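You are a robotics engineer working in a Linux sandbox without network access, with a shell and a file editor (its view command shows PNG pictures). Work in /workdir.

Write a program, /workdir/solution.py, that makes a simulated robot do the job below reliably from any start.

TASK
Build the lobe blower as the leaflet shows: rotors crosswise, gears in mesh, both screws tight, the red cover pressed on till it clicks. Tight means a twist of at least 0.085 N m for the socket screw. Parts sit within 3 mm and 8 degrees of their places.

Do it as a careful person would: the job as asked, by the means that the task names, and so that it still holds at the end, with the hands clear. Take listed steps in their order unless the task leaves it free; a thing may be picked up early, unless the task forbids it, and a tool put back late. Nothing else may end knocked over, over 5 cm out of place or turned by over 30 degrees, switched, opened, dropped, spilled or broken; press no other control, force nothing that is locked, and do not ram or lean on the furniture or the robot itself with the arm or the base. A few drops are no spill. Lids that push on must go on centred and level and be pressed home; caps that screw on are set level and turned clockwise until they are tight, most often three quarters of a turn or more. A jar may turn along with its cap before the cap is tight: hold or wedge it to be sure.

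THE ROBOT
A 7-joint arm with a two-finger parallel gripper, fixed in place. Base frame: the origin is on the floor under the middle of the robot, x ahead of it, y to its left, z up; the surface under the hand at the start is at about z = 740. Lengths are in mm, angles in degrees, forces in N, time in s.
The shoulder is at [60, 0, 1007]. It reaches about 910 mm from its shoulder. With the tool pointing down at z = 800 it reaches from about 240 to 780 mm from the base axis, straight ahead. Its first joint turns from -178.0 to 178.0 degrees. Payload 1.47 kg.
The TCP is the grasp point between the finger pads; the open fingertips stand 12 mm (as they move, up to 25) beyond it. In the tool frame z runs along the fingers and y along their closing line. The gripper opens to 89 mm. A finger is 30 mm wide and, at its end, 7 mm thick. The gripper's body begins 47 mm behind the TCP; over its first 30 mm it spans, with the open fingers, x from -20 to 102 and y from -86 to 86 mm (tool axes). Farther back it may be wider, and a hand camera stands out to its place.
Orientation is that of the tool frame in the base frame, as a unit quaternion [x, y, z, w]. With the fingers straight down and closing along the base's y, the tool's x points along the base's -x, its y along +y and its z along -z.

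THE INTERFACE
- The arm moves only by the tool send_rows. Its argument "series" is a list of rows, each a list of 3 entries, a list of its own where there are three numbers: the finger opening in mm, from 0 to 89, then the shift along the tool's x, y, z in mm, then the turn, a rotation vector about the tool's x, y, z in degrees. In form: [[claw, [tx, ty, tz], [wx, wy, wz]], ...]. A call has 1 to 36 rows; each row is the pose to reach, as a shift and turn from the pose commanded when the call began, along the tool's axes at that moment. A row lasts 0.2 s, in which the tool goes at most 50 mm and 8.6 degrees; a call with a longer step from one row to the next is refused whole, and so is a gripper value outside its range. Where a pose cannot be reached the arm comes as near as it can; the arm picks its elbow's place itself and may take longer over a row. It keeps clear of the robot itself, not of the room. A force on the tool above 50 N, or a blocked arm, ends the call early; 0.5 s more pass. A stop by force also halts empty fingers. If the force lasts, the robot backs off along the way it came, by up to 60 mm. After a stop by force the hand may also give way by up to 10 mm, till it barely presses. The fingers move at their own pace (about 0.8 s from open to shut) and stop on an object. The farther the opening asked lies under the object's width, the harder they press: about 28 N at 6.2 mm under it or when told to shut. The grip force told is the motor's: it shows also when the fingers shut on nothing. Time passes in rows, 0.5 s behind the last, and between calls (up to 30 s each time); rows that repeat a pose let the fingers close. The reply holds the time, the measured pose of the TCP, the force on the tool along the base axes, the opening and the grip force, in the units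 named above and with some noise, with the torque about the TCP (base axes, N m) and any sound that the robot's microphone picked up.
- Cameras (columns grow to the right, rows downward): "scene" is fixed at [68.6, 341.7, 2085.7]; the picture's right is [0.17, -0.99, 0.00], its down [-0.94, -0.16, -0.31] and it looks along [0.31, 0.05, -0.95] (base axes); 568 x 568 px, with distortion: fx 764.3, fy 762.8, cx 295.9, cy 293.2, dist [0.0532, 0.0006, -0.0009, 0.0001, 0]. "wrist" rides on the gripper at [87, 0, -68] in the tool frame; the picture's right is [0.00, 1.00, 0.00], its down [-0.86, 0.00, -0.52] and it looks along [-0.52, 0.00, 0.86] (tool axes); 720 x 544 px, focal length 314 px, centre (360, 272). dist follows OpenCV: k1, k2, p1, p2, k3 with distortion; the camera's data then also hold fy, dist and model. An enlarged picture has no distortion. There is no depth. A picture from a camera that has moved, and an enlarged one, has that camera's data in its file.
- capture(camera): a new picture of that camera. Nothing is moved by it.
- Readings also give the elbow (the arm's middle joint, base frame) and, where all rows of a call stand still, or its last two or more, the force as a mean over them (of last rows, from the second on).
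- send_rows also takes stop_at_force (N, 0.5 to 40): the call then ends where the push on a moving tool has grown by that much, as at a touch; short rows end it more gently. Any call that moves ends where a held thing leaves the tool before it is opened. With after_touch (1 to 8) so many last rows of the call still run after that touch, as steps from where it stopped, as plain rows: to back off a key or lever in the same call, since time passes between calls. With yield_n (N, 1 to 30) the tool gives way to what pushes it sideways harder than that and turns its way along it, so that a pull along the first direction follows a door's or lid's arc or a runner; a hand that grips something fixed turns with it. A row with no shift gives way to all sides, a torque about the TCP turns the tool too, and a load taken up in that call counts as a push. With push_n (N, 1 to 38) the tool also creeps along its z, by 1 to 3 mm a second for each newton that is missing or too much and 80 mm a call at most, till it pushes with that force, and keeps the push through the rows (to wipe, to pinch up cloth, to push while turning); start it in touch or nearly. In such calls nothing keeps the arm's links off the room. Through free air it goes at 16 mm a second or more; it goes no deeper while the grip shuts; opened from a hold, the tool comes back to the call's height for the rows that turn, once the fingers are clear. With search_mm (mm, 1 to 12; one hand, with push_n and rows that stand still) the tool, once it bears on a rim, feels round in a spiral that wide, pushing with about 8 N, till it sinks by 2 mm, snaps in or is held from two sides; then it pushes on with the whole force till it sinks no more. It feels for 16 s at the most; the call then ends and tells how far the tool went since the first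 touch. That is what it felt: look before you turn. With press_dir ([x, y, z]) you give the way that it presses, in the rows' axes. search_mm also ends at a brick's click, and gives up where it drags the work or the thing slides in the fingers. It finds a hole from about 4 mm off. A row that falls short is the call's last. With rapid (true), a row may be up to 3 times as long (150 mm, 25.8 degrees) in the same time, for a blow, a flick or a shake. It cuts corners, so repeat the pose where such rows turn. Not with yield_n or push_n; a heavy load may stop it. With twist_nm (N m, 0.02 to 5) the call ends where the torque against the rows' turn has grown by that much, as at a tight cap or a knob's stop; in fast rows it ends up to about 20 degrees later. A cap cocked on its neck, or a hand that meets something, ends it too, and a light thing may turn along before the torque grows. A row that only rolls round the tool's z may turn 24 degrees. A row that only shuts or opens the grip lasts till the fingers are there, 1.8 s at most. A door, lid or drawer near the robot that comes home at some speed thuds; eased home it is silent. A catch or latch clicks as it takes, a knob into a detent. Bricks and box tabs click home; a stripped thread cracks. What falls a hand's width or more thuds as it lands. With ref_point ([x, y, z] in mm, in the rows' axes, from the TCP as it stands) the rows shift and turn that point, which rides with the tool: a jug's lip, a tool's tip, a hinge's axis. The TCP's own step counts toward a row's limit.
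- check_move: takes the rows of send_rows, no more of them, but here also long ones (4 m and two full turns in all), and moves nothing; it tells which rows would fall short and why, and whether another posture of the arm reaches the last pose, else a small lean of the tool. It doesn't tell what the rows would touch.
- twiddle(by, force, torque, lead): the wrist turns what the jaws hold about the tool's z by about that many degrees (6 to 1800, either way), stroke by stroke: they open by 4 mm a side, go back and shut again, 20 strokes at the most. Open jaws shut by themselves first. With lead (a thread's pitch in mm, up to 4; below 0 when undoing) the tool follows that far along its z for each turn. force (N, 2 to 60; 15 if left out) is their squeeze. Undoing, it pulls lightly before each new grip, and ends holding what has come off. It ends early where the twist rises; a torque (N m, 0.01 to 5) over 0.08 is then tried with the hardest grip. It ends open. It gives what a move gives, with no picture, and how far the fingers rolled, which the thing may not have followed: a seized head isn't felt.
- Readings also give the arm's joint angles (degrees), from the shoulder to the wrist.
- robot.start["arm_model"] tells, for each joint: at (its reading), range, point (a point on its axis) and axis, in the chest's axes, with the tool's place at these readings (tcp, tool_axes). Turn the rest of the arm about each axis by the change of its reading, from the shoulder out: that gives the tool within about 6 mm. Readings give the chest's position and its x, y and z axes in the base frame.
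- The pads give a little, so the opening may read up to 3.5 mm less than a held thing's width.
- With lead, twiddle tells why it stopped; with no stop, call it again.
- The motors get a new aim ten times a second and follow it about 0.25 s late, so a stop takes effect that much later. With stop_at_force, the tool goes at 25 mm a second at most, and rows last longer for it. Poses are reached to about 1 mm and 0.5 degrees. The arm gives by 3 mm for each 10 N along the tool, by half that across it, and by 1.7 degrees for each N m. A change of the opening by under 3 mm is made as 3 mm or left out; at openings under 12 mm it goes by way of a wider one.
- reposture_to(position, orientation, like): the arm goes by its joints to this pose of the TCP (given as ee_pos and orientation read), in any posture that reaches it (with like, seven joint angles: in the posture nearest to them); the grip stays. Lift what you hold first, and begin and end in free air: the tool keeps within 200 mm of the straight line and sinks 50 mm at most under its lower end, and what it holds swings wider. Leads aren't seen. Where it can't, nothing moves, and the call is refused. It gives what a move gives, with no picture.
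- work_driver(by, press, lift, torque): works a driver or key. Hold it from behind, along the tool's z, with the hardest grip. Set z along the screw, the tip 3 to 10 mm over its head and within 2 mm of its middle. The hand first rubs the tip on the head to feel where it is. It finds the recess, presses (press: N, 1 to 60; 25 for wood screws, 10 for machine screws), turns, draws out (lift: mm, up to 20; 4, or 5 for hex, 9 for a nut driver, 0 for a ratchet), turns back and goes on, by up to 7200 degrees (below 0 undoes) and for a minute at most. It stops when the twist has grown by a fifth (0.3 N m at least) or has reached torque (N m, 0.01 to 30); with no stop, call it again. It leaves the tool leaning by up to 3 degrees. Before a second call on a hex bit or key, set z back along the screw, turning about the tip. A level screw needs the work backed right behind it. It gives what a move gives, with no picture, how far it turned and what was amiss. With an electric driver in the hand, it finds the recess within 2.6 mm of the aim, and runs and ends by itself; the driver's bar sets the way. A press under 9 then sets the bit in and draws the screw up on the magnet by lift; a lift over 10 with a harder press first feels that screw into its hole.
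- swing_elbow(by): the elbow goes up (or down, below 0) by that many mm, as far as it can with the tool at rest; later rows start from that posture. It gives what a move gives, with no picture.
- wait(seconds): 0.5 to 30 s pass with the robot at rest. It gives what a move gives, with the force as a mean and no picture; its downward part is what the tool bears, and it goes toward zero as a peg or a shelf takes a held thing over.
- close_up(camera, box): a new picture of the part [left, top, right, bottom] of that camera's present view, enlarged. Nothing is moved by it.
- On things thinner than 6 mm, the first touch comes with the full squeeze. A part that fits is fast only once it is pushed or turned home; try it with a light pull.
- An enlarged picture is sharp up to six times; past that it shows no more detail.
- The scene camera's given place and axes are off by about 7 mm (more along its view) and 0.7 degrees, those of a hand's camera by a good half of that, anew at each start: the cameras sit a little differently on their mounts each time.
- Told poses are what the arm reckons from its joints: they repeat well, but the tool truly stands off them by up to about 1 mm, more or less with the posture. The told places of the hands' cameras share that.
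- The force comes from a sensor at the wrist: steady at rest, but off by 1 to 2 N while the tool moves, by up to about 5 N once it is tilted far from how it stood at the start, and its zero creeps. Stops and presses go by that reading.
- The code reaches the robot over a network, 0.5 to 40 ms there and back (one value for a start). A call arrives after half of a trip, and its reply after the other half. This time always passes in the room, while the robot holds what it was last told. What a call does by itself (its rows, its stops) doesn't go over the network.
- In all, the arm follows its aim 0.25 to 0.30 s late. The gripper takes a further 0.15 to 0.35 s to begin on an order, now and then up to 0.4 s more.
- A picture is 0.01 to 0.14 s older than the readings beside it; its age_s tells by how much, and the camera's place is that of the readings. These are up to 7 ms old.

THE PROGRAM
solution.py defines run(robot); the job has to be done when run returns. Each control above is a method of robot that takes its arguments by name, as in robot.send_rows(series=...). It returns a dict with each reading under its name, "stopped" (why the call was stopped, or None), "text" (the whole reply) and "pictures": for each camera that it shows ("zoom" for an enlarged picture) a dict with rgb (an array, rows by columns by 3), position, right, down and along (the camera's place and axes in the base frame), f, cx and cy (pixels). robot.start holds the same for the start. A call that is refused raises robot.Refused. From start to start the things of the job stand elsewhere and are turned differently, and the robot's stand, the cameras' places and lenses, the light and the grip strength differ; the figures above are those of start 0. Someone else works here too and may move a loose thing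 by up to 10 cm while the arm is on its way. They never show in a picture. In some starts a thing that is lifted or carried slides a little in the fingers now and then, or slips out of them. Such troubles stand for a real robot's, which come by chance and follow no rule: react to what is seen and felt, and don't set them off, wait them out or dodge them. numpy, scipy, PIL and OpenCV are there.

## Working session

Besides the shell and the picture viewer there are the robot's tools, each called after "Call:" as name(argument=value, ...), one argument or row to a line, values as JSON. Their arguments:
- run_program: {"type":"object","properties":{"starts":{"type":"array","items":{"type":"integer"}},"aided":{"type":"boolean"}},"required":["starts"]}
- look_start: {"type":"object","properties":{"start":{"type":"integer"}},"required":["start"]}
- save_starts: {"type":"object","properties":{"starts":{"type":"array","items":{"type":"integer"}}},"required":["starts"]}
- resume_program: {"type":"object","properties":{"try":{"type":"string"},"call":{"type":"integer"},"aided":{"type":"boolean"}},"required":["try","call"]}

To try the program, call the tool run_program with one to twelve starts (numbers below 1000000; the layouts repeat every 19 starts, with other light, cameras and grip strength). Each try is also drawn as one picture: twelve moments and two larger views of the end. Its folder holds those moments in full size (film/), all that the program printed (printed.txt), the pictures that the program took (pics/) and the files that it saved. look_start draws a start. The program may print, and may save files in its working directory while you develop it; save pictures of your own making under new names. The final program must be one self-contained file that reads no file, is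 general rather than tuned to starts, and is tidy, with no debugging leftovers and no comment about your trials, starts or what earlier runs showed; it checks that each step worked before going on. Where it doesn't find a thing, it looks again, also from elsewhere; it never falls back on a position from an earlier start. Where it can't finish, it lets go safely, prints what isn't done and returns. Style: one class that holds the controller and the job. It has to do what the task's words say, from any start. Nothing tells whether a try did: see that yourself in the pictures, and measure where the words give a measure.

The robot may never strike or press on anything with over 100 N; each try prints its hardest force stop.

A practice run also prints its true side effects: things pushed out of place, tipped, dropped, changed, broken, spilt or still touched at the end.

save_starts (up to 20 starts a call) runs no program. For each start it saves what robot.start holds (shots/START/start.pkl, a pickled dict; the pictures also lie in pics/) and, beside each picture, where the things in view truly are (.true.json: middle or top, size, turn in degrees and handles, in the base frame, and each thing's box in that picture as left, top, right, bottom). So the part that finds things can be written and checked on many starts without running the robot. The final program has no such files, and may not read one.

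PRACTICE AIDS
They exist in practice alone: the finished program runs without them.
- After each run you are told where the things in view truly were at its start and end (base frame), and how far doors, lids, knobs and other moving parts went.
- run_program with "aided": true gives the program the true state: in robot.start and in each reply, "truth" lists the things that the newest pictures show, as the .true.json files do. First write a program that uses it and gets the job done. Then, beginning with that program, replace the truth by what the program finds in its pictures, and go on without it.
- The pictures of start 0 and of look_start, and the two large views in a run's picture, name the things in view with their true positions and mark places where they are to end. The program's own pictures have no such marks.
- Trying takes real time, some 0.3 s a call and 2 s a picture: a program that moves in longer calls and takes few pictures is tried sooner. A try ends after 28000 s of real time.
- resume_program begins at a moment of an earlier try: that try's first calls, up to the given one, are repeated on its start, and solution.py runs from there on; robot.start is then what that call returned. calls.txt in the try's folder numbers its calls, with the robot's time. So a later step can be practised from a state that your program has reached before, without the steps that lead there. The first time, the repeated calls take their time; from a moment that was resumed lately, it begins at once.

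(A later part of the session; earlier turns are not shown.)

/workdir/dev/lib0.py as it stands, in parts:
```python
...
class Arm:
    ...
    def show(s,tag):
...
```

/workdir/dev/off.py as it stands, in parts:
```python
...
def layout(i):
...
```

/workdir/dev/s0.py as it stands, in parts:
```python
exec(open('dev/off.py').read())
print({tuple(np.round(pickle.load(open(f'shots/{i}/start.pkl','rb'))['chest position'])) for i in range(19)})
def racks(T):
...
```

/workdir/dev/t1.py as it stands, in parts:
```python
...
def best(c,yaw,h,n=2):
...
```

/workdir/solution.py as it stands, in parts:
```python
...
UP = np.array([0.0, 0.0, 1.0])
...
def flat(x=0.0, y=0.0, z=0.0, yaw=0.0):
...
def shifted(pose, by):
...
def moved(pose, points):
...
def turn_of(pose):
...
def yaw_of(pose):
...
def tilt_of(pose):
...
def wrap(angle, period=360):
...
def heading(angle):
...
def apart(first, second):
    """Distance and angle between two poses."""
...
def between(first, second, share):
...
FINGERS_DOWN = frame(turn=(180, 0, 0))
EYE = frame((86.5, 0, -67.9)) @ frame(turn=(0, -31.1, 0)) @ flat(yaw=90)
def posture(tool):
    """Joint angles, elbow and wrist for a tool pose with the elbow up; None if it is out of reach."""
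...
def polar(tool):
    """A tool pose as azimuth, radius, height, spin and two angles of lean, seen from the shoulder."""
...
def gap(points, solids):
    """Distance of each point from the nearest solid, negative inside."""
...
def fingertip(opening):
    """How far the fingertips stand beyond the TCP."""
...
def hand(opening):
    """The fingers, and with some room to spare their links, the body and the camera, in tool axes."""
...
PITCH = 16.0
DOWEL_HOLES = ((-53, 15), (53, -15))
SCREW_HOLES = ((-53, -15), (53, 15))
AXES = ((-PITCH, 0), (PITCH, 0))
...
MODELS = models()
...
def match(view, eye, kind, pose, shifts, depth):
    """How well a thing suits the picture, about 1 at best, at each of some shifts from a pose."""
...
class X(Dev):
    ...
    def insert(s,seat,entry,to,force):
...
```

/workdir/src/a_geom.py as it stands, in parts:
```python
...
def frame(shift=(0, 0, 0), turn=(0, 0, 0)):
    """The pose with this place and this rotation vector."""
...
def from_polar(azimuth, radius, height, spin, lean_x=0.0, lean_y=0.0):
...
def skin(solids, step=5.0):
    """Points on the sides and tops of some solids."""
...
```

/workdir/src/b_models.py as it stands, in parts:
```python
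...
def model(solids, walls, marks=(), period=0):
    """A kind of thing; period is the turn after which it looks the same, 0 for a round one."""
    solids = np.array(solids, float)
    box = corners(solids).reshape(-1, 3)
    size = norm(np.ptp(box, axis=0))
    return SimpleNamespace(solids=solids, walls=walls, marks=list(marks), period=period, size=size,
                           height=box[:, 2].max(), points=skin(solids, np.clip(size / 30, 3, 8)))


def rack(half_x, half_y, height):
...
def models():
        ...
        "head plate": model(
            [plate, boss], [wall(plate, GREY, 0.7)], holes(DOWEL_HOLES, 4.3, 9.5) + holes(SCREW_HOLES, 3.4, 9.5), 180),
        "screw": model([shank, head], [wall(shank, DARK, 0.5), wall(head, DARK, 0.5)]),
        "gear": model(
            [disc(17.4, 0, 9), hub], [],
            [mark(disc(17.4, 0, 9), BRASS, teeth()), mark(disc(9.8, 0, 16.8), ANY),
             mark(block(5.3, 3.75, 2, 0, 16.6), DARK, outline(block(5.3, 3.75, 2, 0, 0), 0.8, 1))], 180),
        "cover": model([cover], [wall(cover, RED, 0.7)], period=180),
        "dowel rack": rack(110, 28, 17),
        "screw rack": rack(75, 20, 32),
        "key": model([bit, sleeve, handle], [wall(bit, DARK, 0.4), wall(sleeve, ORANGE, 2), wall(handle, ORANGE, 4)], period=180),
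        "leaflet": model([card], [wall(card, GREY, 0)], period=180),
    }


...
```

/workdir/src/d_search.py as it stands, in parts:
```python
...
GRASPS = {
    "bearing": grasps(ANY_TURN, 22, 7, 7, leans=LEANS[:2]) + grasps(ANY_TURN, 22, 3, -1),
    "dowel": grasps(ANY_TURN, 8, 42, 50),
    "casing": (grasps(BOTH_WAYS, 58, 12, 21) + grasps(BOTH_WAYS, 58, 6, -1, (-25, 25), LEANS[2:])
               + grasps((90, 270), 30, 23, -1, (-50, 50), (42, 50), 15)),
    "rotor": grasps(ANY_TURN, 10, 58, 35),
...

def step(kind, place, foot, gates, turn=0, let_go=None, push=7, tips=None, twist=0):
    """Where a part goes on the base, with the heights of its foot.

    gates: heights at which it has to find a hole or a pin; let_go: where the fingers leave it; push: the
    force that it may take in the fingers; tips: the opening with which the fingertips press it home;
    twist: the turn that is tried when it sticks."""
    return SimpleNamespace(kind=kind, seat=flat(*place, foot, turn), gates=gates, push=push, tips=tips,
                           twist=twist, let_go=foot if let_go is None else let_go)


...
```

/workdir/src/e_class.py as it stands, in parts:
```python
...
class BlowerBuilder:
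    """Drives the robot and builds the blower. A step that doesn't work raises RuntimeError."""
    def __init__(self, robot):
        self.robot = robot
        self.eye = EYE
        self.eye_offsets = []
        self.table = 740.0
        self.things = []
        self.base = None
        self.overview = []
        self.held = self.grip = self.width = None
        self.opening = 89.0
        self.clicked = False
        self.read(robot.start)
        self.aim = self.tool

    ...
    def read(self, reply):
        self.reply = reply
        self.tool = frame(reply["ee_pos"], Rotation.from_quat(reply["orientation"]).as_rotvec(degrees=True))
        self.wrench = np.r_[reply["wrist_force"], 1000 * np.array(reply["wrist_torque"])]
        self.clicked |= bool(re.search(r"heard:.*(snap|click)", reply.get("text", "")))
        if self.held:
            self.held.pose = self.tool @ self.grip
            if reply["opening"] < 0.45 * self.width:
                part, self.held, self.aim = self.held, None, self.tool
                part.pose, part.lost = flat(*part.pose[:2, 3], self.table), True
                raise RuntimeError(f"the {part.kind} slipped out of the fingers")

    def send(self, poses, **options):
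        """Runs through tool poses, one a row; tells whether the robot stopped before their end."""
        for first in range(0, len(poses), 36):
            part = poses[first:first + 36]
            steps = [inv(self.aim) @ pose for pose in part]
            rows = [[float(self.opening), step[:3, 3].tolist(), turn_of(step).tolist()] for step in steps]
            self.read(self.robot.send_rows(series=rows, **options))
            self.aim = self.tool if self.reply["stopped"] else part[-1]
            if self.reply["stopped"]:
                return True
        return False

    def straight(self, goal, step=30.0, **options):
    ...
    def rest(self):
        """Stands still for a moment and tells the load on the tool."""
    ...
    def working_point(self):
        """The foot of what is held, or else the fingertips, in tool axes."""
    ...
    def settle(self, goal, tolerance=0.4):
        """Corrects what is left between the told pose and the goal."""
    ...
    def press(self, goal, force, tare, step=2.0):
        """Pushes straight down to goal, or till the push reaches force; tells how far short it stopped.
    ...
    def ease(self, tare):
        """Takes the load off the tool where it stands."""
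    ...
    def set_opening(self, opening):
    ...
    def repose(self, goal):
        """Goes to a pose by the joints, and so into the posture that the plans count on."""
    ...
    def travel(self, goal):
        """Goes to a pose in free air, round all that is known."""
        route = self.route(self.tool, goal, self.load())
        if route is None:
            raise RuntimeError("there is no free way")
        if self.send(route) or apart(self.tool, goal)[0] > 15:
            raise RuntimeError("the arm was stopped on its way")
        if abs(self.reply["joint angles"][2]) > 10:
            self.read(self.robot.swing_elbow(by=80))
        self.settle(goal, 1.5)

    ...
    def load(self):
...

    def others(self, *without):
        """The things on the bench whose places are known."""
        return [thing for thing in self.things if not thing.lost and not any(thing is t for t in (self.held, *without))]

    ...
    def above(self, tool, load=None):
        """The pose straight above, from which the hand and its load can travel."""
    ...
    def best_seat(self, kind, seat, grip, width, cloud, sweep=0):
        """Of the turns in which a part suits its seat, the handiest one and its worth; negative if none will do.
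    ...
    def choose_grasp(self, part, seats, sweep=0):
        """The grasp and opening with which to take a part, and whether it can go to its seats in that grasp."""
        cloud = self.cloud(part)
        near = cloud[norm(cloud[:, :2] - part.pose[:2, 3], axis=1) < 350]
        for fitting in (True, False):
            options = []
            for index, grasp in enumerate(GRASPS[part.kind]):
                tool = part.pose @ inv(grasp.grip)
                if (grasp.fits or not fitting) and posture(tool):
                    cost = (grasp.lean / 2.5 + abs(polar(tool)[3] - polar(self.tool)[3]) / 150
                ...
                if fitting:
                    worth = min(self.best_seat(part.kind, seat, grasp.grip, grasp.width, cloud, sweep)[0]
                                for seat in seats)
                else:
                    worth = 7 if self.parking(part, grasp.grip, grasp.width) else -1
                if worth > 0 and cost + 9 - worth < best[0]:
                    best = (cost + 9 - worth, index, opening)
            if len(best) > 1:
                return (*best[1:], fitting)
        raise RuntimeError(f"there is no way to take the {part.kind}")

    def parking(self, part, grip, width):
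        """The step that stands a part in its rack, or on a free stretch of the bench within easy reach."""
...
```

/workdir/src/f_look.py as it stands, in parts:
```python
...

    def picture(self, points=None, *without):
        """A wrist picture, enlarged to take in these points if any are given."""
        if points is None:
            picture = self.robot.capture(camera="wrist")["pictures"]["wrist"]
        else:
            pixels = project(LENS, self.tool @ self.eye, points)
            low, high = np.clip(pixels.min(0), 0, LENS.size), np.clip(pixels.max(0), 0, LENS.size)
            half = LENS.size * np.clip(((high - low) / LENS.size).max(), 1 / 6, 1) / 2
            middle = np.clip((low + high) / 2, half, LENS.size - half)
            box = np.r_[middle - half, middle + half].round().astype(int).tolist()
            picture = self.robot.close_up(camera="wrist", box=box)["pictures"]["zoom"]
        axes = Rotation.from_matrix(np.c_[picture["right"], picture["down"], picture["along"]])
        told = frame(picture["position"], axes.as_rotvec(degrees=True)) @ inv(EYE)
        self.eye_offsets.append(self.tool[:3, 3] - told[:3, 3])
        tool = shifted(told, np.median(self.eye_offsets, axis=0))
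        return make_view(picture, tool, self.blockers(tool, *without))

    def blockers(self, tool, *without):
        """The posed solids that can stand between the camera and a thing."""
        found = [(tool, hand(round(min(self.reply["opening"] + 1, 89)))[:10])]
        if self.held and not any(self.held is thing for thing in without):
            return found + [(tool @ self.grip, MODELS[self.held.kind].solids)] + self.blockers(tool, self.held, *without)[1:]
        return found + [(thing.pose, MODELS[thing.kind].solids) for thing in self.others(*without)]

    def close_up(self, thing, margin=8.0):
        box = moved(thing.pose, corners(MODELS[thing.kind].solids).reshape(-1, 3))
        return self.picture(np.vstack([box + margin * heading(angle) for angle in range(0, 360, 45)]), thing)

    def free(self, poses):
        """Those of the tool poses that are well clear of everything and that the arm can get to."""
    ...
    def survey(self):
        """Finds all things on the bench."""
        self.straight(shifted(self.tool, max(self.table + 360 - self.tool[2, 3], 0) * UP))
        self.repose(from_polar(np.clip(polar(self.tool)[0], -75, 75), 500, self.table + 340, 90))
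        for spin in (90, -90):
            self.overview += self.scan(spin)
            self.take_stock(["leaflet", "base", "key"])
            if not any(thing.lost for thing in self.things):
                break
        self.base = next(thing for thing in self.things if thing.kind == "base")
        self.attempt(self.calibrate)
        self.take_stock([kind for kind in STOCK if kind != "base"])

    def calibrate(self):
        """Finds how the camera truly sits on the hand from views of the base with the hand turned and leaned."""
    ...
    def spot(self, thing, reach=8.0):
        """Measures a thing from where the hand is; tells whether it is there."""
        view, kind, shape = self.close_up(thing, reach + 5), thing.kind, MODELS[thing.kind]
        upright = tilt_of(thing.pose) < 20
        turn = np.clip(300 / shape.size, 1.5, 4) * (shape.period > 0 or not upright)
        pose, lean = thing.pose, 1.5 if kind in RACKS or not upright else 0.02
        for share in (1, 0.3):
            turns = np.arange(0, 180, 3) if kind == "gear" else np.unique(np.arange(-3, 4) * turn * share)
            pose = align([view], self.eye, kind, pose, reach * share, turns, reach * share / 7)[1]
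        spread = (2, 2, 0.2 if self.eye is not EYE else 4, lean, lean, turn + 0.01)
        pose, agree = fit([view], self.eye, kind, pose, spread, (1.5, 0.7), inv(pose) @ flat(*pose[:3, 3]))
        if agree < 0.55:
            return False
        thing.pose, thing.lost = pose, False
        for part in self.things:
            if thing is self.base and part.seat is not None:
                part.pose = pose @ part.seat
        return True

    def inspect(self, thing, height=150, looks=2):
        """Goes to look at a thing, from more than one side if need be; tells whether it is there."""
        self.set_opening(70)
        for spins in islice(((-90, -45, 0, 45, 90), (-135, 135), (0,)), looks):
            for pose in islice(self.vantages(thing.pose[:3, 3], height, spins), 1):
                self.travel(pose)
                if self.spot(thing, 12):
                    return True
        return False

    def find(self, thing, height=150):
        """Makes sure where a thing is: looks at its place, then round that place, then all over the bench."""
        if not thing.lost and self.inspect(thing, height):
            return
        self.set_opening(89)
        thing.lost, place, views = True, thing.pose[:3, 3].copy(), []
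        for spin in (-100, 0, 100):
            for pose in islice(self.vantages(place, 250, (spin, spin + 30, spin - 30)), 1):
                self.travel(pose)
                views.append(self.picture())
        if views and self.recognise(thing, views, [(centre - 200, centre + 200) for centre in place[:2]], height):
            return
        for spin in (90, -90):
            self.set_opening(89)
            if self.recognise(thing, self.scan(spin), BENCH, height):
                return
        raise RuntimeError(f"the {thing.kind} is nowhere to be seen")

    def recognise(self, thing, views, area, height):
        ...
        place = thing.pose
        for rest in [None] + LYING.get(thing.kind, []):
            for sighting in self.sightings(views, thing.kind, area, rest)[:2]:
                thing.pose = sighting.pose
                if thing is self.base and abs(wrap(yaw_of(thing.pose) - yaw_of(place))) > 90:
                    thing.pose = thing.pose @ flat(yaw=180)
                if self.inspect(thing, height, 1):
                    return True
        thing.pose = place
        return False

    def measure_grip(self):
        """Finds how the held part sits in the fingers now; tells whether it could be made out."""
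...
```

```bash
cd /workdir && python3 - <<'EOF'
import re
p='src/d_search.py'; s=open(p).read()
a=s.index('def step(kind'); 
s=s[:a]+'''def step(kind, place, foot, gates, turn=0, let_go=None, feel=6, push=7, tips=None, twist=0):
    """Where a part goes on the base, with the heights of its foot.

    gates: heights at which it has to find a hole or a pin; let_go: where the fingers leave it; feel and
    push: the forces that it may take at a gate and at the end; tips: the opening with which the
    fingertips press it home; twist: the turn that is tried when it sticks."""
    return SimpleNamespace(kind=kind, seat=flat(*place, foot, turn), drop=flat(*place, let_go or foot, turn),
                           gates=gates, feel=feel, push=push, tips=tips, twist=twist, part=None)


def plan():
    """The leaflet's steps: those before the screws, the screws, and those after them."""
    crosswise = list(zip(AXES, (0, 90)))
    return (
        [step("bearing", axis, 10, (26,), let_go=19.5, feel=13, push=15, tips=0) for axis in AXES]
        + [step("dowel", hole, 10, (25.5,), push=22, tips=0) for hole in DOWEL_HOLES]
        + [step("casing", (0, 0), 25, (82,), push=9, twist=1)]
        + [step("rotor", axis, 13, (51, 25), turn, twist=3) for axis, turn in crosswise]
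        + [step("head plate", (0, 0), 62, (104, 85, 81), push=9, twist=1)],
        [step("screw", hole, 17, (72,), let_go=22.5) for hole in SCREW_HOLES],
        [step("bearing", axis, 72, (104, 86), let_go=77, push=12, tips=13) for axis in AXES]
        + [step("gear", axis, 87, (104, 96), turn, twist=6) for axis, turn in crosswise]
        + [step("cover", (0, 0), 72, (104, 80), push=15, tips=0, twist=2)])


def nudges(twist, wide):
    """Shifts and turns to try, the smallest first, when a part doesn't find its way in."""
    turns = [flat(yaw=share * twist) for share in (1, -1, 2, -2)] if twist else []
    near = [flat(*1.1 * heading(angle)) for angle in (0, 180, 60, 240, 120, 300)]
    far = [flat(*2.2 * heading(angle)) for angle in range(0, 360, 36)] if wide else []
    return [np.eye(4)] + turns[:2] + near + turns[2:] + far


TIGHT = 150.0  # N mm; the screws need 85
KEY_SWEEP = 105.0
'''
open(p,'w').write(s)

p='src/f_look.py'; s=open(p).read()
old=s[s.index('    def blockers'):s.index('    def close_up')]
s=s.replace(old,'''    def blockers(self, tool, thing=None):
        """The posed solids that can stand between the camera and a thing."""
        found = [(tool, hand(round(min(self.reply["opening"] + 1, 89)))[:10])]
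        if self.held and self.held is not thing:
            found.append((tool @ self.grip, MODELS[self.held.kind].solids))
        return found + [(other.pose, MODELS[other.kind].solids) for other in self.others(thing)]

''')
s=s.replace('def picture(self, points=None, *without):','def picture(self, points=None, thing=None):').replace('self.blockers(tool, *without))','self.blockers(tool, thing))')
s=s.replace('''        self.set_opening(70)
        for spins''','''        for spins''')
s=s.replace('''        self.set_opening(89)
        thing.lost, place''','''        thing.lost, place''').replace('''            self.set_opening(89)
            if self.recognise''','''            if self.recognise''')
s=s.replace('''        if not thing.lost and self.inspect(thing, height):
            return
''','''        if not self.held:
            self.opening = 89.0
        if not thing.lost and self.inspect(thing, height):
            return
''')
open(p,'w').write(s)
EOF
cat > src/g_job.py <<'EOF'

    # -------------------------------------------------------------------------- handling

    def attempt(self, action, *arguments, tries=5):
        """Does a step, and takes it up again from a safe pose each time that something goes wrong."""
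        for left in reversed(range(tries)):
            try:
                return action(*arguments)
            except (RuntimeError, self.robot.Refused) as trouble:
                if not left:
                    raise
                print(f"Trying again, as {trouble}.")
                self.back_off()

    def back_off(self):
        """Frees the hand and takes it up, with what it holds."""
        self.aim = self.tool
        try:
            if not self.held:
                self.set_opening(max(self.opening, self.reply["opening"] + 6))
            self.rise()
        except RuntimeError as trouble:
            print(f"Backing off again, as {trouble}.")
            self.rise()

    def fetch(self, part, seats, sweep=0):
        """Takes a part so that it can go to all these seats, by way of a handier place if need be."""
        for _ in range(8):
            if self.held:
                if self.held is part and all(
                        self.best_seat(part.kind, seat, self.grip, self.width, self.cloud(), sweep)[0] > 0
                        for seat in seats):
                    return
                self.park()
            if part.lost:
                self.find(part)
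            planned = part.pose
            index, opening = self.choose_grasp(part, seats, sweep)
            goal = part.pose @ inv(GRASPS[part.kind][index].grip)
            top = self.above(goal)
            self.opening = opening
            self.travel(next(self.free([self.above(goal @ flat(z=-apart(goal, top)[0]))]), top))
            if not self.spot(part):
                self.find(part)
            elif all(np.less(apart(planned, part.pose), (3, 5))):
                self.grasp(part, index)
        raise RuntimeError(f"the {part.kind} couldn't be taken")

    def grasp(self, part, index):
        """Comes straight down on a part, takes hold of it and lifts it."""
        grasp = GRASPS[part.kind][index]
        goal = part.pose @ inv(grasp.grip)
        part.failed.append(index)
        self.travel(self.above(goal))
        self.straight(shifted(goal, 2 * UP), 5, stop_at_force=6)
        if self.tool[2, 3] > goal[2, 3] + 5:
            raise RuntimeError(f"the fingers met something over the {part.kind}")
        self.settle(goal, 0.6)
        self.set_opening(0)
        if not -4.5 < self.reply["opening"] - grasp.width < 3:
            raise RuntimeError(f"the fingers missed the {part.kind}")
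        self.held, self.width, self.grip = part, grasp.width, grasp.grip.copy()
        self.grip[::2, 3][:2] = (inv(self.tool) @ part.pose)[::2, 3][:2]
        self.rise()
        self.measure_grip()

    def holding(self, pose, foot):
        """The tool's pose that has the held part over a pose, with its foot at this height over the bench."""
        return shifted(pose, (self.table + foot - pose[2, 3]) * UP) @ inv(self.grip)

    def hover(self, pose, foot):
        """Brings the held part straight down to just over a height; tells the load on the tool there."""
        goal = self.holding(pose, foot + 3)
        self.travel(self.above(goal, self.load()))
        self.straight(shifted(goal, UP), 5, stop_at_force=6)
        if self.tool[2, 3] > goal[2, 3] + 4:
            raise RuntimeError(f"the {self.held.kind} met something on its way down")
        self.settle(goal)
        return self.rest()

    def lower(self, pose, gates, feel=6, push=6, twist=0):
        """Puts the held part down at a pose, feeling its way in at each gate; tells how far short it stays."""
        foot = pose[2, 3] - self.table
        tare = self.hover(pose, [*gates, foot][0])
        for gate, below in zip(gates, [*gates[1:], foot]):
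            for count, nudge in enumerate(nudges(twist, gate == gates[0])):
                if count:
                    self.straight(shifted(self.tool, 2 * UP))
                    self.straight(self.holding(pose @ nudge, gate + 2))
                if self.press(self.holding(pose @ nudge, gate - 3.5), feel, tare) < 1.5:
                    break
            else:
                raise RuntimeError(f"the {self.held.kind} doesn't go in")
            pose = pose @ nudge
            if gate - below > 10 and push < 15:
                self.straight(self.holding(pose, below + 3), 3, stop_at_force=5)
        short = self.press(self.holding(pose, foot - 1.5), push, tare) - 1.5
        self.ease(tare)
        return short

    def release(self):
        """Opens the fingers and takes them up and away."""
        part, self.held = self.held, None
        part.failed = []
        self.set_opening(self.width + 6)
        self.rise()

    def park(self):
        """Stands the held part in its rack or on the bench."""
        part = self.held
        self.measure_grip()
        place = self.parking(part, self.grip, self.width)
        if not place:
            raise RuntimeError(f"there is no place to stand the {part.kind}")
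        if self.lower(place.pose, place.gates) > 4:
            raise RuntimeError(f"the {part.kind} doesn't come down")
        part.pose = place.pose
        self.release()

    # -------------------------------------------------------------------------- building

    def sight_base(self, tool):
        """Measures the base and the grip afresh from beside the pose in which the hand is to work."""
        ahead = heading(yaw_of(tool))
        tool = self.above(shifted(tool, (self.base.pose[:3, 3] - tool[:3, 3]) * (1, 1, 0)), self.load())
        places = [(-30, 110), (-30, -110), (-100, 0)]
        if not self.held or MODELS[self.held.kind].solids[0, 3] < 20:
            places.insert(0, (-50, 0))
        poses = [shifted(tool, x * ahead + y * np.cross(UP, ahead) + rise * UP) for rise in (8, 25) for x, y in places]
        for pose in islice(self.free(poses), 2):
            self.travel(pose)
            if self.spot(self.base):
                break
        else:
            self.find(self.base, self.tool[2, 3] - self.table + 40)
        if self.held:
            self.measure_grip()

    def seat_for(self, seat, sweep=0):
        """The pose in which the held part best goes to a seat on the base, after a fresh look at both."""
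        for fresh in (False, True):
            worth, pose = self.best_seat(self.held.kind, self.base.pose @ seat, self.grip, self.width, self.cloud(), sweep)
            if worth < 0:
                raise RuntimeError(f"the {self.held.kind} can't reach its place as it is held")
            if not fresh:
                self.sight_base(pose @ inv(self.grip))
        return pose

    def install(self, step):
        """Puts a part in its place on the base, presses it home and makes sure that it sits there."""
        if step.part is None:
            step.part = min((thing for thing in self.things if thing.kind == step.kind and thing.seat is None),
                            key=lambda thing: (thing.lost, apart(thing.pose, self.base.pose)[0]))
        part = step.part
        if part.seat is None:
            self.fetch(part, [self.base.pose @ step.drop])
            pose = self.seat_for(step.drop)
            self.clicked = False
            short = self.lower(pose, step.gates, step.feel, step.push, step.twist)
            if short > (4 if step.kind == "screw" else 1.5) and step.tips is None:
                raise RuntimeError(f"the {step.kind} doesn't go home")
            if step.kind == "casing":
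                self.draw_near()
            part.seat = step.seat
            part.pose = self.base.pose @ shifted(step.drop, max(short, 0) * UP)
            self.release()
        if step.kind == "screw":
            self.run_down(part)
        elif step.kind == "bearing" or step.tips is not None and not self.sits(part):
            self.press_home(part, step.tips)
        if step.kind != "bearing" and not self.sits(part):
            raise RuntimeError(f"the {step.kind} doesn't sit in its place")

    def draw_near(self):
        """Slides the base by the casing towards the robot, if the far screw would be out of the key's reach."""
        azimuth, radius = max((polar(self.base.pose @ flat(*hole))[:2] for hole in SCREW_HOLES), key=lambda p: p[1])
        cloud = self.cloud(*(thing for thing in self.things if thing is self.base or thing.seat is not None))
        for way in np.arange(min(radius - 660, 42), 8, -5):
            shift = -way * heading(azimuth)
            if gap(moved(inv(shifted(self.base.pose, shift)), cloud), MODELS["base"].solids).min() > 12:
                start = self.tool
                self.straight(shifted(self.aim, shift), 3, stop_at_force=25)
                self.straight(self.tool)
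                self.move_base(shifted(self.base.pose, (self.tool[:3, 3] - start[:3, 3]) * (1, 1, 0)))
                return

    def standing(self, part):
        """How far over its seat a part stands in a picture taken from where the hand is; None if it doesn't show."""
        seat = self.base.pose @ part.seat
        view = self.close_up(part, 12)
        rises = np.arange(-2, 16, 0.5)
        rise = rises[match(view, self.eye, part.kind, seat, rises[:, None] * UP, 0.5)[0].argmax()]
        pose, agree = max((fit([view], self.eye, part.kind, shifted(seat, start * UP), (0.4, 0.4, 2, 0.3, 0.3, 1), (1.5, 0.7))
                           for start in (rise, 0)), key=lambda found: found[1])
        return pose[2, 3] - seat[2, 3] if agree > 0.45 else None

    def sits(self, part):
        """Whether a part shows in its place; the cover also has to have clicked."""
        if part.kind == "cover" and not self.clicked:
            return False
        for looked in range(2):
            if looked:
                self.sight_base(self.tool)
            rise = self.standing(part)
            if rise is not None and rise < 1.3:
                part.pose = self.base.pose @ part.seat
                return True
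        if rise is not None:
            part.pose = self.base.pose @ shifted(part.seat, rise * UP)
        return False

    def over(self, part, height, yaw, opening):
        """The upright tool pose with the fingertips on a part's axis, this high over the bench."""
        return flat(*part.pose[:2, 3], self.table + height + fingertip(opening), yaw) @ FINGERS_DOWN

    def press_home(self, part, opening):
        """Presses a part down with the fingertips till it bears on its seat."""
        top = part.seat[2, 3] + MODELS[part.kind].height
        goal = self.over(part, top, yaw_of(self.tool), opening)
        near = shifted(goal, (max(part.pose[2, 3] - self.table - part.seat[2, 3], 0) + 4) * UP)
        self.opening = opening
        self.travel(self.above(goal))
        self.rest()
        self.straight(near, 5, stop_at_force=5)
        self.settle(self.aim)
        tare = self.rest()
        self.press(shifted(goal, 0.5 * UP), 44, tare, 1.3)
        force = 44 if part.kind == "cover" and not self.clicked else min(self.wrench[2] - tare[2] + 6, 44)
        short = self.press(shifted(goal, -2.5 * UP), force, tare, 1.3) - 2.5
        self.ease(tare)
        part.pose = self.base.pose @ shifted(part.seat, max(short, 0) * UP)
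        self.rise()
        if short > 1.5:
            raise RuntimeError(f"the {part.kind} doesn't go home")

    # ---------------------------------------------------------------------------- screws

    def roll(self, pose_at, start, end, **options):
        """Runs through the poses for angles from start to end, which differ by a turn about the tool's z."""
        angles = np.linspace(start, end, int(abs(end - start) / 22) + 2)
        return self.send([pose_at(angle) for angle in (*angles[1:], end)], **options)

    def run_down(self, screw):
        """Turns a screw in with the fingers till its head is down, opening them only where they clear the boss."""
        side = yaw_of(self.base.pose) + np.degrees(np.arctan2(SCREW_HOLES[1][1], SCREW_HOLES[1][0] - PITCH))
        stroke, start = max(((stroke, side + turn) for stroke in (90, 180, 270) for turn in range(0, 360, 90)
                             if self.can_turn([self.over(screw, 84, side + turn - part, 10) for part in range(0, stroke + 1, 45)])),
                            default=(0, 0))
        if not stroke:
            raise RuntimeError("the screw is out of the fingers' reach")
        self.opening = 16.0
        self.travel(self.above(self.over(screw, 84, start, 10)))
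        left, stops = min(screw.pose[2, 3] - self.table - screw.seat[2, 3], 8), 0
        while stops < 2 and left > -2.5:
            height = 73.2 + np.clip(left - 1.8, 0, 4)
            self.straight(self.over(screw, height, start, 10), 4, stop_at_force=8)
            self.settle(self.over(screw, height, start, 10), 0.6)
            self.set_opening(0)
            if not 6 < self.reply["opening"] < 13:
                raise RuntimeError("the fingers missed the screw")
            stopped = self.roll(lambda angle: self.over(screw, max(height - (start - angle) / 360, 73), angle, 10),
                                start, start - stroke, twist_nm=0.06)
            turned = (start + 5 - yaw_of(self.tool)) % 360 - 5
            left, stops = left - turned / 360, stops + 1 if stopped and turned < 90 else int(stopped)
            self.set_opening(16)
            self.straight(self.over(screw, 84, start - turned, 10))
            self.roll(lambda angle: self.over(screw, 84, angle, 10), start - turned, start)
        screw.pose = self.base.pose @ screw.seat
        self.rise()

    @staticmethod
    def can_turn(poses):
        arms = [posture(pose) for pose in poses]
        return all(arms) and abs(np.diff([arm.joints[6] for arm in arms])).max() < 180

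    def tighten(self, key, screw):
        """Sets the key into a screw's head and turns it clockwise till the screw is tight."""
        socket = shifted(screw.seat, 56 * UP)
        self.fetch(key, [self.base.pose @ shifted(part.seat, 56 * UP) for part in self.things if part.kind == "screw"],
                   KEY_SWEEP)
        seat = self.seat_for(socket, KEY_SWEEP)
        tare, depth, tries, strokes = self.hover(seat, 79), socket[2, 3], nudges(0, True), 0
        while tries and strokes < 40:
            pose, turned, twist = seat @ tries[0], 0, 0
            self.straight(self.holding(pose, 82))
            self.settle(self.holding(pose, 82), 0.3)
            self.press(self.holding(pose, depth - 1), 4, tare, 1.5)
            rim, engaged = key.pose[2, 3], key.pose[2, 3] - self.table < depth + 1
            while turned < (KEY_SWEEP if engaged else 70) and twist < TIGHT:
                angle = 3 if engaged else 7
                self.turn_key(-angle)
                borne, turned = self.wrench - tare, turned + angle
                twist = borne[5] + np.cross(self.tool[:3, 3] - key.pose[:3, 3], borne[:3])[2]
                engaged = engaged or twist > 70 or key.pose[2, 3] < min(rim - 1.5, self.table + depth + 1.5)
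            self.turn_key(4)
            self.straight(shifted(self.aim, 10 * UP), 4)
            if twist >= TIGHT:
                return self.rise()
            strokes += engaged
            tries = tries if engaged else tries[1:]
        raise RuntimeError("the key doesn't take the screw")

    def turn_key(self, angle):
        axis = flat(*self.held.pose[:3, 3])
        goal = axis @ flat(yaw=angle) @ inv(axis) @ self.aim
        self.send([between(self.aim, goal, 0.5)] + [goal] * 3)

    def put_back(self, key):
        """Returns the key to its rack."""
        if self.held is not key:
            self.fetch(key, [key.home])
        self.park()

    # ------------------------------------------------------------------------------- run

    def build(self):
        """Does the whole job; where it can't, it lets go and prints what is left."""
        lower_works, screws, upper_works = plan()
        tasks = [("find the parts", self.survey, ())]
        tasks += [(f"fit a {step.kind}", self.install, (step,)) for step in lower_works + screws]
        tasks += [("tighten a screw", lambda step: self.tighten(self.the("key"), step.part), (step,)) for step in screws]
        tasks += [("put the key back", lambda: self.put_back(self.the("key")), ())]
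        tasks += [(f"fit a {step.kind}", self.install, (step,)) for step in upper_works]
        for index, (_, action, arguments) in enumerate(tasks):
            try:
                self.attempt(action, *arguments)
            except (RuntimeError, self.robot.Refused) as trouble:
                print(f"Giving up, as {trouble}. Not done: {', '.join(task[0] for task in tasks[index:])}.")
                break
        else:
            print("The blower is built.")
        self.withdraw()

    def withdraw(self):
        """Puts down what is still held and takes the hand clear."""
        try:
            self.back_off()
            if self.held:
                self.attempt(self.park, tries=2)
            self.straight(shifted(self.tool, 60 * UP))
        except (RuntimeError, self.robot.Refused) as trouble:
            print(f"The hand stays where it is, as {trouble}.")
EOF
cat > src/h_run.py <<'EOF'


def run(robot):
    BlowerBuilder(robot).build()
EOF
python3 - <<'EOF'
p='/workdir/src/f_look.py'; s=open(p).read()
s=s.replace('''        thing.pose, thing.lost = pose, False
        for part in self.things:
            if thing is self.base and part.seat is not None:
                part.pose = pose @ part.seat
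        return True
''','''        if thing is self.base:
            self.move_base(pose)
        thing.pose, thing.lost = pose, False
        return True

    def move_base(self, pose):
        """Notes a new pose of the base and of all that is fitted to it."""
        shift = pose @ inv(self.base.pose)
        for thing in self.things:
            if thing is self.base or thing.seat is not None:
                thing.pose = shift @ thing.pose
''')
s=s.replace('''                thing.pose = sighting.pose
                if thing is self.base and abs(wrap(yaw_of(thing.pose) - yaw_of(place))) > 90:
                    thing.pose = thing.pose @ flat(yaw=180)
''','''                if thing is self.base:
                    self.move_base(sighting.pose @ flat(yaw=180 * (abs(wrap(yaw_of(sighting.pose) - yaw_of(place))) > 90)))
                else:
                    thing.pose = sighting.pose
''').replace('''        thing.pose = place
        return False''','''        return False''')
s=s.replace('''        self.base = next(thing for thing in self.things if thing.kind == "base")
        self.attempt(self.calibrate)''','''        self.base = self.the("base")
        self.calibrate()''')
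open(p,'w').write(s)
p='/workdir/src/e_class.py'; s=open(p).read()
s=s.replace('''    def others(self''','''    def the(self, kind):
        return next(thing for thing in self.things if thing.kind == kind)

    def others(self''')
s=s.replace('''return (*best[1:], fitting)''','return best[1:]').replace('''"""The grasp and opening with which to take a part, and whether it can go to its seats in that grasp."""''','''"""The grasp and opening with which a part can go to its seats, or else to a handier place."""''')
open(p,'w').write(s)
EOF
cat > dev/build.sh <<'EOF'
#!/bin/bash
cd /workdir; cat src/[a-g]_*.py "${@:-src/h_run.py}" > solution.py; python3 -c "import ast;ast.parse(open('solution.py').read())"
EOF
cat > dev/log.py <<'EOF'


# ---- development only
import time, pickle, traceback, functools
np.set_printoptions(precision=2,suppress=True,linewidth=250)
NAMES={'blower base plate':'base','rotor casing':'casing','head plate':'head plate','sealed bearing':'bearing','dowel pin':'dowel','lobe rotor':'rotor','timing gear':'gear','socket screw':'screw','gear cover':'cover','hex key':'key'}
def xyz(T): return np.r_[T[:3,3],yaw_of(T),tilt_of(T)].round(2)
LOG=open('log.txt','w',buffering=1)
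class Proxy:
    def __init__(s,r): s.r=r; s.start=r.start; s.Refused=r.Refused; s.n=0; s.t=r.start.get('t',0); s.truth=[]; s.depth=0; s.pics=0; s.seen={}
    def log(s,*a): print('%5d %6.1f'%(s.n,s.t),'  '*s.depth,*a,file=LOG)
    def __getattr__(s,name):
        def call(**k):
            try: r=getattr(s.r,name)(**k)
            except s.Refused as e: s.log('REFUSED',name,e); raise
            s.n+=1; s.t=r.get('t',s.t)
            if name in('capture','close_up'):
                s.pics+=1; s.truth=r.get('truth') or []
            h=re.findall(r'heard:[^\n]*',r.get('text',''))
            if h: s.log('HEARD',h)
            if r.get('stopped'): s.log('STOP',name,r['stopped'][:110],'F',r.get('wrist_force'))
            return r
        return call
def traced(name,show=lambda s,a,r:'',enter=None):
    f=getattr(BlowerBuilder,name)
    def g(s,*a,**k):
        R=s.robot; c=time.process_time()
        if enter: R.log('>',name,enter(s,a)); R.depth+=1
        try: r=f(s,*a,**k)
        except Exception as e:
            if enter: R.depth-=1
            if not getattr(e,'told',0): R.log('RAISE',name,repr(e)); e.told=1
            raise
        if enter: R.depth-=1
        t=show(s,a,r); c=time.process_time()-c
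        if t: R.log(name,t,'cpu %.0f'%c if c>3 else '')
        return r
    setattr(BlowerBuilder,name,g)
def truth_of(s,t,pose=None):
    pose=t.pose if pose is None else pose; c=moved(pose,(0,0,MODELS[t.kind].height/2)); L=[x for x in s.robot.truth if NAMES.get(x['name'])==t.kind]
    if not L: return ''
    x=min(L,key=lambda x:norm(x['centre']-c)); p=MODELS[t.kind].period
    return 'TRUE d=%s dyaw=%.1f tilt=%s/%.1f z=%s'%((x['centre']-c).round(1),wrap(x['yaw']-yaw_of(pose),p) if p else 0,x['tilt'],tilt_of(pose),np.array(x['foot_top_z'])-740)
_fit=fit; AG=[]
def fit(*a,**k):
    r=_fit(*a,**k); AG.append(round(float(r[1]),2)); return r
def ag():
    r=AG[-3:]; AG.clear(); return r
def slip(s):
    g=getattr(s,'g0',s.grip); return '%s %s'%((s.grip[:3,3]-g[:3,3]).round(1),turn_of(s.grip@inv(g)).round(1))
_mg=BlowerBuilder.measure_grip
def mg(s): s.g0=s.grip.copy(); return _mg(s)
BlowerBuilder.measure_grip=mg
def dump(s,fn):
    pickle.dump(({k:v for k,v in s.__dict__.items() if k not in('robot','reply','overview')}),open(fn,'wb'))
traced('survey',lambda s,a,r:'\n'+'\n'.join('      %s %s %s'%(t.kind,xyz(t.pose),'LOST'*t.lost) for t in s.things),lambda s,a:'')
traced('calibrate',lambda s,a,r:'%s %s base %s'%(s.eye[:3,3]-EYE[:3,3],turn_of(s.eye@inv(EYE)),xyz(s.base.pose))+truth_of(s,s.base))
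traced('spot',lambda s,a,r:'%s %s pic %d %s %s %s'%(a[0].kind,r,s.robot.pics,ag(),xyz(a[0].pose),truth_of(s,a[0])))
traced('measure_grip',lambda s,a,r:'%s pic %d %s %s op %s %s'%(r,s.robot.pics,ag(),slip(s),s.reply['opening'],truth_of(s,s.held,s.tool@s.grip)))
traced('standing',lambda s,a,r:'%s %s pic %d %s %s'%(a[0].kind,r if r is None else round(r,1),s.robot.pics,ag(),truth_of(s,a[0],s.base.pose@a[0].seat)))
traced('choose_grasp',lambda s,a,r:'%s %s lean %s fits %s r %.0f'%(a[0].kind,r,GRASPS[a[0].kind][r[0]].lean,GRASPS[a[0].kind][r[0]].fits,polar(a[0].pose)[1]))
traced('press',lambda s,a,r:'z %.1f short %.1f F %s/%.0f op %s'%(moved(s.tool,s.working_point())[2]-s.table,r,(s.wrench-a[2])[:3].round(1),a[1],s.reply['opening']))
traced('turn_key',lambda s,a,r:'%s z %.1f F %s M %.0f'%(a[0],s.held.pose[2,3]-s.table,s.wrench[:3],s.wrench[5]))
traced('roll',lambda s,a,r:'yaw %.0f stopped %s op %s'%(yaw_of(s.tool),r,s.reply['opening']) if s.opening==0 else '')
for n in('find','park','run_down','press_home','tighten','install','put_back','back_off','draw_near','withdraw'):
    traced(n,enter=lambda s,a:getattr(a[0],'kind','') if a else '')
for n in('travel','grasp','fetch','lower','hover','read'): traced(n)
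def run(robot):
    s=BlowerBuilder(Proxy(robot))
    try: s.build()
    except Exception: traceback.print_exc(file=LOG); print('CRASH',traceback.format_exc()[-400:])
    s.robot.log('END cpu',round(time.process_time()),'pics',s.robot.pics); dump(s,'end.pkl')
EOF
dev/build.sh dev/log.py && python3 -m pyflakes solution.py 2>&1 | head
```

```text
python3.13: No module named pyflakes
```

```bash
cd /workdir && cat > dev/dry.py <<'EOF'
import sys,os,pickle,glob,json,time
os.environ['OMP_NUM_THREADS']='1'; os.environ['OPENBLAS_NUM_THREADS']='1'
exec(open('dev/off.py').read())
exec(compile(''.join(open(f).read() for f in sorted(glob.glob('src/[e-g]_*.py'))),'cls','exec'))
def racks(T):
    d=[p for k,p in T if k=='dowel']; c=[p for k,p in T if k=='screw']; mid=lambda x:(x[0][:3,3]+x[1][:3,3])/2*[1,1,0]+[0,0,740]; y=yaw_of(d[0])
    R=flat(*mid(c),y)@flat(35)
    return [('dowel rack',flat(*mid(d),y)@flat(-70)),('screw rack',R),('key',R@flat(50,0,5,90))]
class Fake:
    class Refused(Exception): pass
    def __init__(s,i):
        s.start=pickle.load(open(f'shots/{i}/start.pkl','rb')); s.T=frame(s.start['ee_pos'],Rotation.from_quat(s.start['orientation']).as_rotvec(degrees=True)); s.op=89; s.t=0; s.b=None; s.bad=0
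    def rep(s,stop=None):
        return {'ee_pos':s.T[:3,3],'orientation':Rotation.from_matrix(s.T[:3,:3]).as_quat(),'wrist_force':[0,0,0],'wrist_torque':[0,0,0],'opening':s.op,'stopped':stop,'text':'heard: snap','joint angles':[0]*7,'t':s.t}
    def send_rows(s,series,**k):
        assert 1<=len(series)<=36; A=s.T; P=A
        for c,t,w in series:
            Q=A@frame(t,w); d,a=apart(P,Q); r=turn_of(inv(P)@Q)
            assert d<=50 and (a<=8.6 or a<=24 and norm(r[:2])<.05 and d<1.5),(d,a,r)
            if not posture(Q): s.bad+=1
            P=Q
        s.T=P; s.t+=.2*len(series)+.5; s.op=series[-1][0] or s.b.want
        return s.rep()
    def reposture_to(s,position,orientation,like): s.T=frame(position,Rotation.from_quat(orientation).as_rotvec(degrees=True)); return s.rep()
class B(BlowerBuilder):
    def survey(s):
        T=layout(s.i); T+=racks(T)
        s.things=[SimpleNamespace(kind=k,pose=p,home=p,lost=False,seat=None,failed=[]) for k,p in T]; s.base=s.the('base'); s.want=10
        if s.i in LEAF: s.things.append(SimpleNamespace(kind='leaflet',pose=LEAF[s.i],home=None,lost=False,seat=None,failed=[]))
        s.repose(from_polar(0,500,1080,90))
    def spot(s,t,reach=8): return True
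    def measure_grip(s): return True
    def sits(s,p): p.pose=s.base.pose@p.seat; return True
    def grasp(s,part,index):
        g=GRASPS[part.kind][index]; s.want=g.width; s.notes.append('%s%s%s'%(part.kind[:3],g.lean or '','' if g.fits else '!')); super().grasp(part,index)
    def run_down(s,p): s.want=10; super().run_down(p)
    def press(s,goal,force,tare,step=2):
        s.straight(shifted(goal,UP*(1 if s.held and s.held.kind=='key' else 1.4 if force!=6 else 0))); return 1.4 if force!=6 else 0
    def turn_key(s,a):
        super().turn_key(a); s.k=getattr(s,'k',0)+1 if a<0 else 0
        if s.k>30: s.wrench=np.r_[0,0,0,0,0,200]
    def park(s): s.notes.append('park'); super().park()
    def draw_near(s):
        p=s.base.pose; super().draw_near()
        if apart(p,s.base.pose)[0]>1: s.notes.append('slide%.0f'%apart(p,s.base.pose)[0])
def likeness(views,eye,kind,points): return np.ones(points.shape[:-1])
LEAF={}
for i in map(int,sys.argv[1:]):
    t=time.process_time(); R=Fake(i); b=B(R); R.b=b; b.i=i; b.notes=[]; print('L',i,end=' '); b.build(); print('   ',*b.notes,'sim %.0f cpu %.0f bad %d'%(R.t,time.process_time()-t,R.bad),flush=True)
EOF
(timeout 550 python3 dev/dry.py 0 2 4 6 8 10 12 14 16 18 > /tmp/d0.txt 2>&1 &) ; timeout 550 python3 dev/dry.py 1 3 5 7 9 11 13 15 17 2>&1 | cut -c1-250| tail -40; sleep 20; cut -c1-250 /tmp/d0.txt | tail -40
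```

```text
L 1 The blower is built.
    bea bea dow dow cas42! rot7 rot hea scr scr7 key21 park bea bea gea gea cov sim 947 cpu 14 bad 0
L 3 The blower is built.
    bea bea dow dow cas rot rot7 hea scr scr7 key28 park bea bea gea gea cov sim 906 cpu 14 bad 0
L 5 The blower is built.
    bea bea dow dow cas rot rot hea scr scr key park bea bea gea gea cov sim 917 cpu 15 bad 0
L 7 The blower is built.
    bea bea dow dow cas rot rot7 hea scr scr key park bea bea gea gea cov sim 899 cpu 15 bad 0
L 9 The blower is built.
    bea bea dow dow cas rot rot hea scr scr key7 park bea bea gea gea cov sim 888 cpu 13 bad 0
L 11 The blower is built.
    bea bea dow dow cas rot rot hea scr scr key park bea bea gea gea cov sim 917 cpu 14 bad 0
L 13 The blower is built.
    bea bea dow dow cas slide42 rot rot hea scr7 scr14 key28 park bea bea gea gea cov21 sim 897 cpu 13 bad 0
L 15 The blower is built.
    bea bea dow dow cas rot rot hea scr scr key park bea bea gea gea cov sim 963 cpu 16 bad 0
L 17 The blower is built.
    bea bea dow dow cas rot7 rot hea scr scr7 key28 park bea bea gea gea cov sim 922 cpu 14 bad 0
L 0 The blower is built.
    bea7 bea21! dow dow cas21 rot rot hea scr scr7 key21 park bea bea35! gea gea cov sim 902 cpu 13 bad 0
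L 2 The blower is built.
    bea bea dow dow cas rot rot hea scr scr key7 park bea bea gea gea cov sim 901 cpu 14 bad 0
L 4 The blower is built.
    bea bea dow dow cas rot rot hea scr scr key park bea bea gea gea cov21! sim 930 cpu 16 bad 0
L 6 The blower is built.
    bea bea dow dow cas rot rot hea scr scr key park bea bea14! gea gea cov sim 949 cpu 15 bad 0
L 8 The blower is built.
    bea bea dow dow cas rot rot hea scr scr7 key21 park bea bea21! gea gea7 cov7 sim 923 cpu 14 bad 0
L 10 The blower is built.
    bea bea dow dow cas rot rot hea scr scr key park bea bea gea gea cov sim 917 cpu 15 bad 0
L 12 The blower is built.
    bea7 bea dow dow cas21 rot rot35 hea scr7 scr14 key28 park bea bea gea gea cov sim 892 cpu 14 bad 0
L 14 The blower is built.
    bea bea dow dow cas21 rot rot hea scr scr key park bea bea gea14! gea14! park gea cov sim 921 cpu 15 bad 0
L 16 The blower is built.
    bea bea dow dow cas rot rot hea scr scr key7 park bea bea14! gea gea cov sim 961 cpu 16 bad 0
```

```bash
cd /workdir && python3 - <<'EOF'
def sub(p,*pairs):
    s=open(p).read()
    for a,b in pairs:
        assert s.count(a)==1,(a,s.count(a))
        s=s.replace(a,b)
    open(p,'w').write(s)
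sub('src/b_models.py',('points=skin(solids, np.clip(size / 30, 3, 8))','points=skin(solids, np.clip(size / 50, 3, 10))'))
sub('src/e_class.py',('self.held = self.grip = self.width = None','self.held = self.grip = self.width = self.fitting = None'))
sub('src/g_job.py',('if self.held is part and all(','if self.held is part and self.fitting and all('),
 ('self.held, self.width, self.grip = part, grasp.width, grasp.grip.copy()\n        self.grip[::2, 3][:2] = (inv(self.tool) @ part.pose)[::2, 3][:2]',
  'self.held, self.width, self.fitting = part, grasp.width, grasp.fits\n        self.grip = shifted(grasp.grip, (inv(self.tool) @ part.pose - grasp.grip)[:3, 3] * (1, 0, 1))'))
open('dev/sub.py','w').write('''def sub(p,*pairs):
    p='/workdir/'+p; s=open(p).read()
    for a,b in pairs:
        assert s.count(a)==1,(a,s.count(a))
        s=s.replace(a,b)
    open(p,'w').write(s)
''')
EOF
(timeout 550 python3 dev/dry.py 0 4 6 8 > /tmp/d0.txt 2>&1 &) ; timeout 550 python3 dev/dry.py 1 14 16 13 2>&1 | cut -c1-250| tail -40; sleep 8; cut -c1-250 /tmp/d0.txt | tail -40; dev/build.sh dev/log.py
```

```text
L 1 The blower is built.
    bea bea dow dow cas42! park cas rot7 rot hea scr scr7 key21 park bea bea gea gea cov sim 977 cpu 18 bad 0
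L 14 The blower is built.
    bea bea dow dow cas21 rot rot hea scr scr key park bea bea gea14! park gea gea14! park gea cov sim 947 cpu 20 bad 0
L 16 The blower is built.
    bea bea dow dow cas rot rot hea scr scr key7 park bea bea14! park bea gea gea cov sim 989 cpu 21 bad 0
L 13 The blower is built.
    bea bea dow dow cas slide42 rot rot hea scr7 scr14 key28 park bea bea gea gea cov21 sim 897 cpu 18 bad 0
L 0 The blower is built.
    bea7 bea21! park bea dow dow cas21 rot rot hea scr scr7 key21 park bea bea35! park bea gea gea cov sim 967 cpu 20 bad 0
L 4 The blower is built.
    bea bea dow dow cas rot rot hea scr scr key park bea bea gea gea cov21! park cov sim 958 cpu 20 bad 0
L 6 The blower is built.
    bea bea dow dow cas rot rot hea scr scr key park bea bea14! park bea gea gea cov sim 975 cpu 18 bad 0
L 8 The blower is built.
    bea bea dow dow cas rot rot hea scr scr7 key21 park bea bea21! park bea gea gea7 cov7 sim 955 cpu 19 bad 0
```

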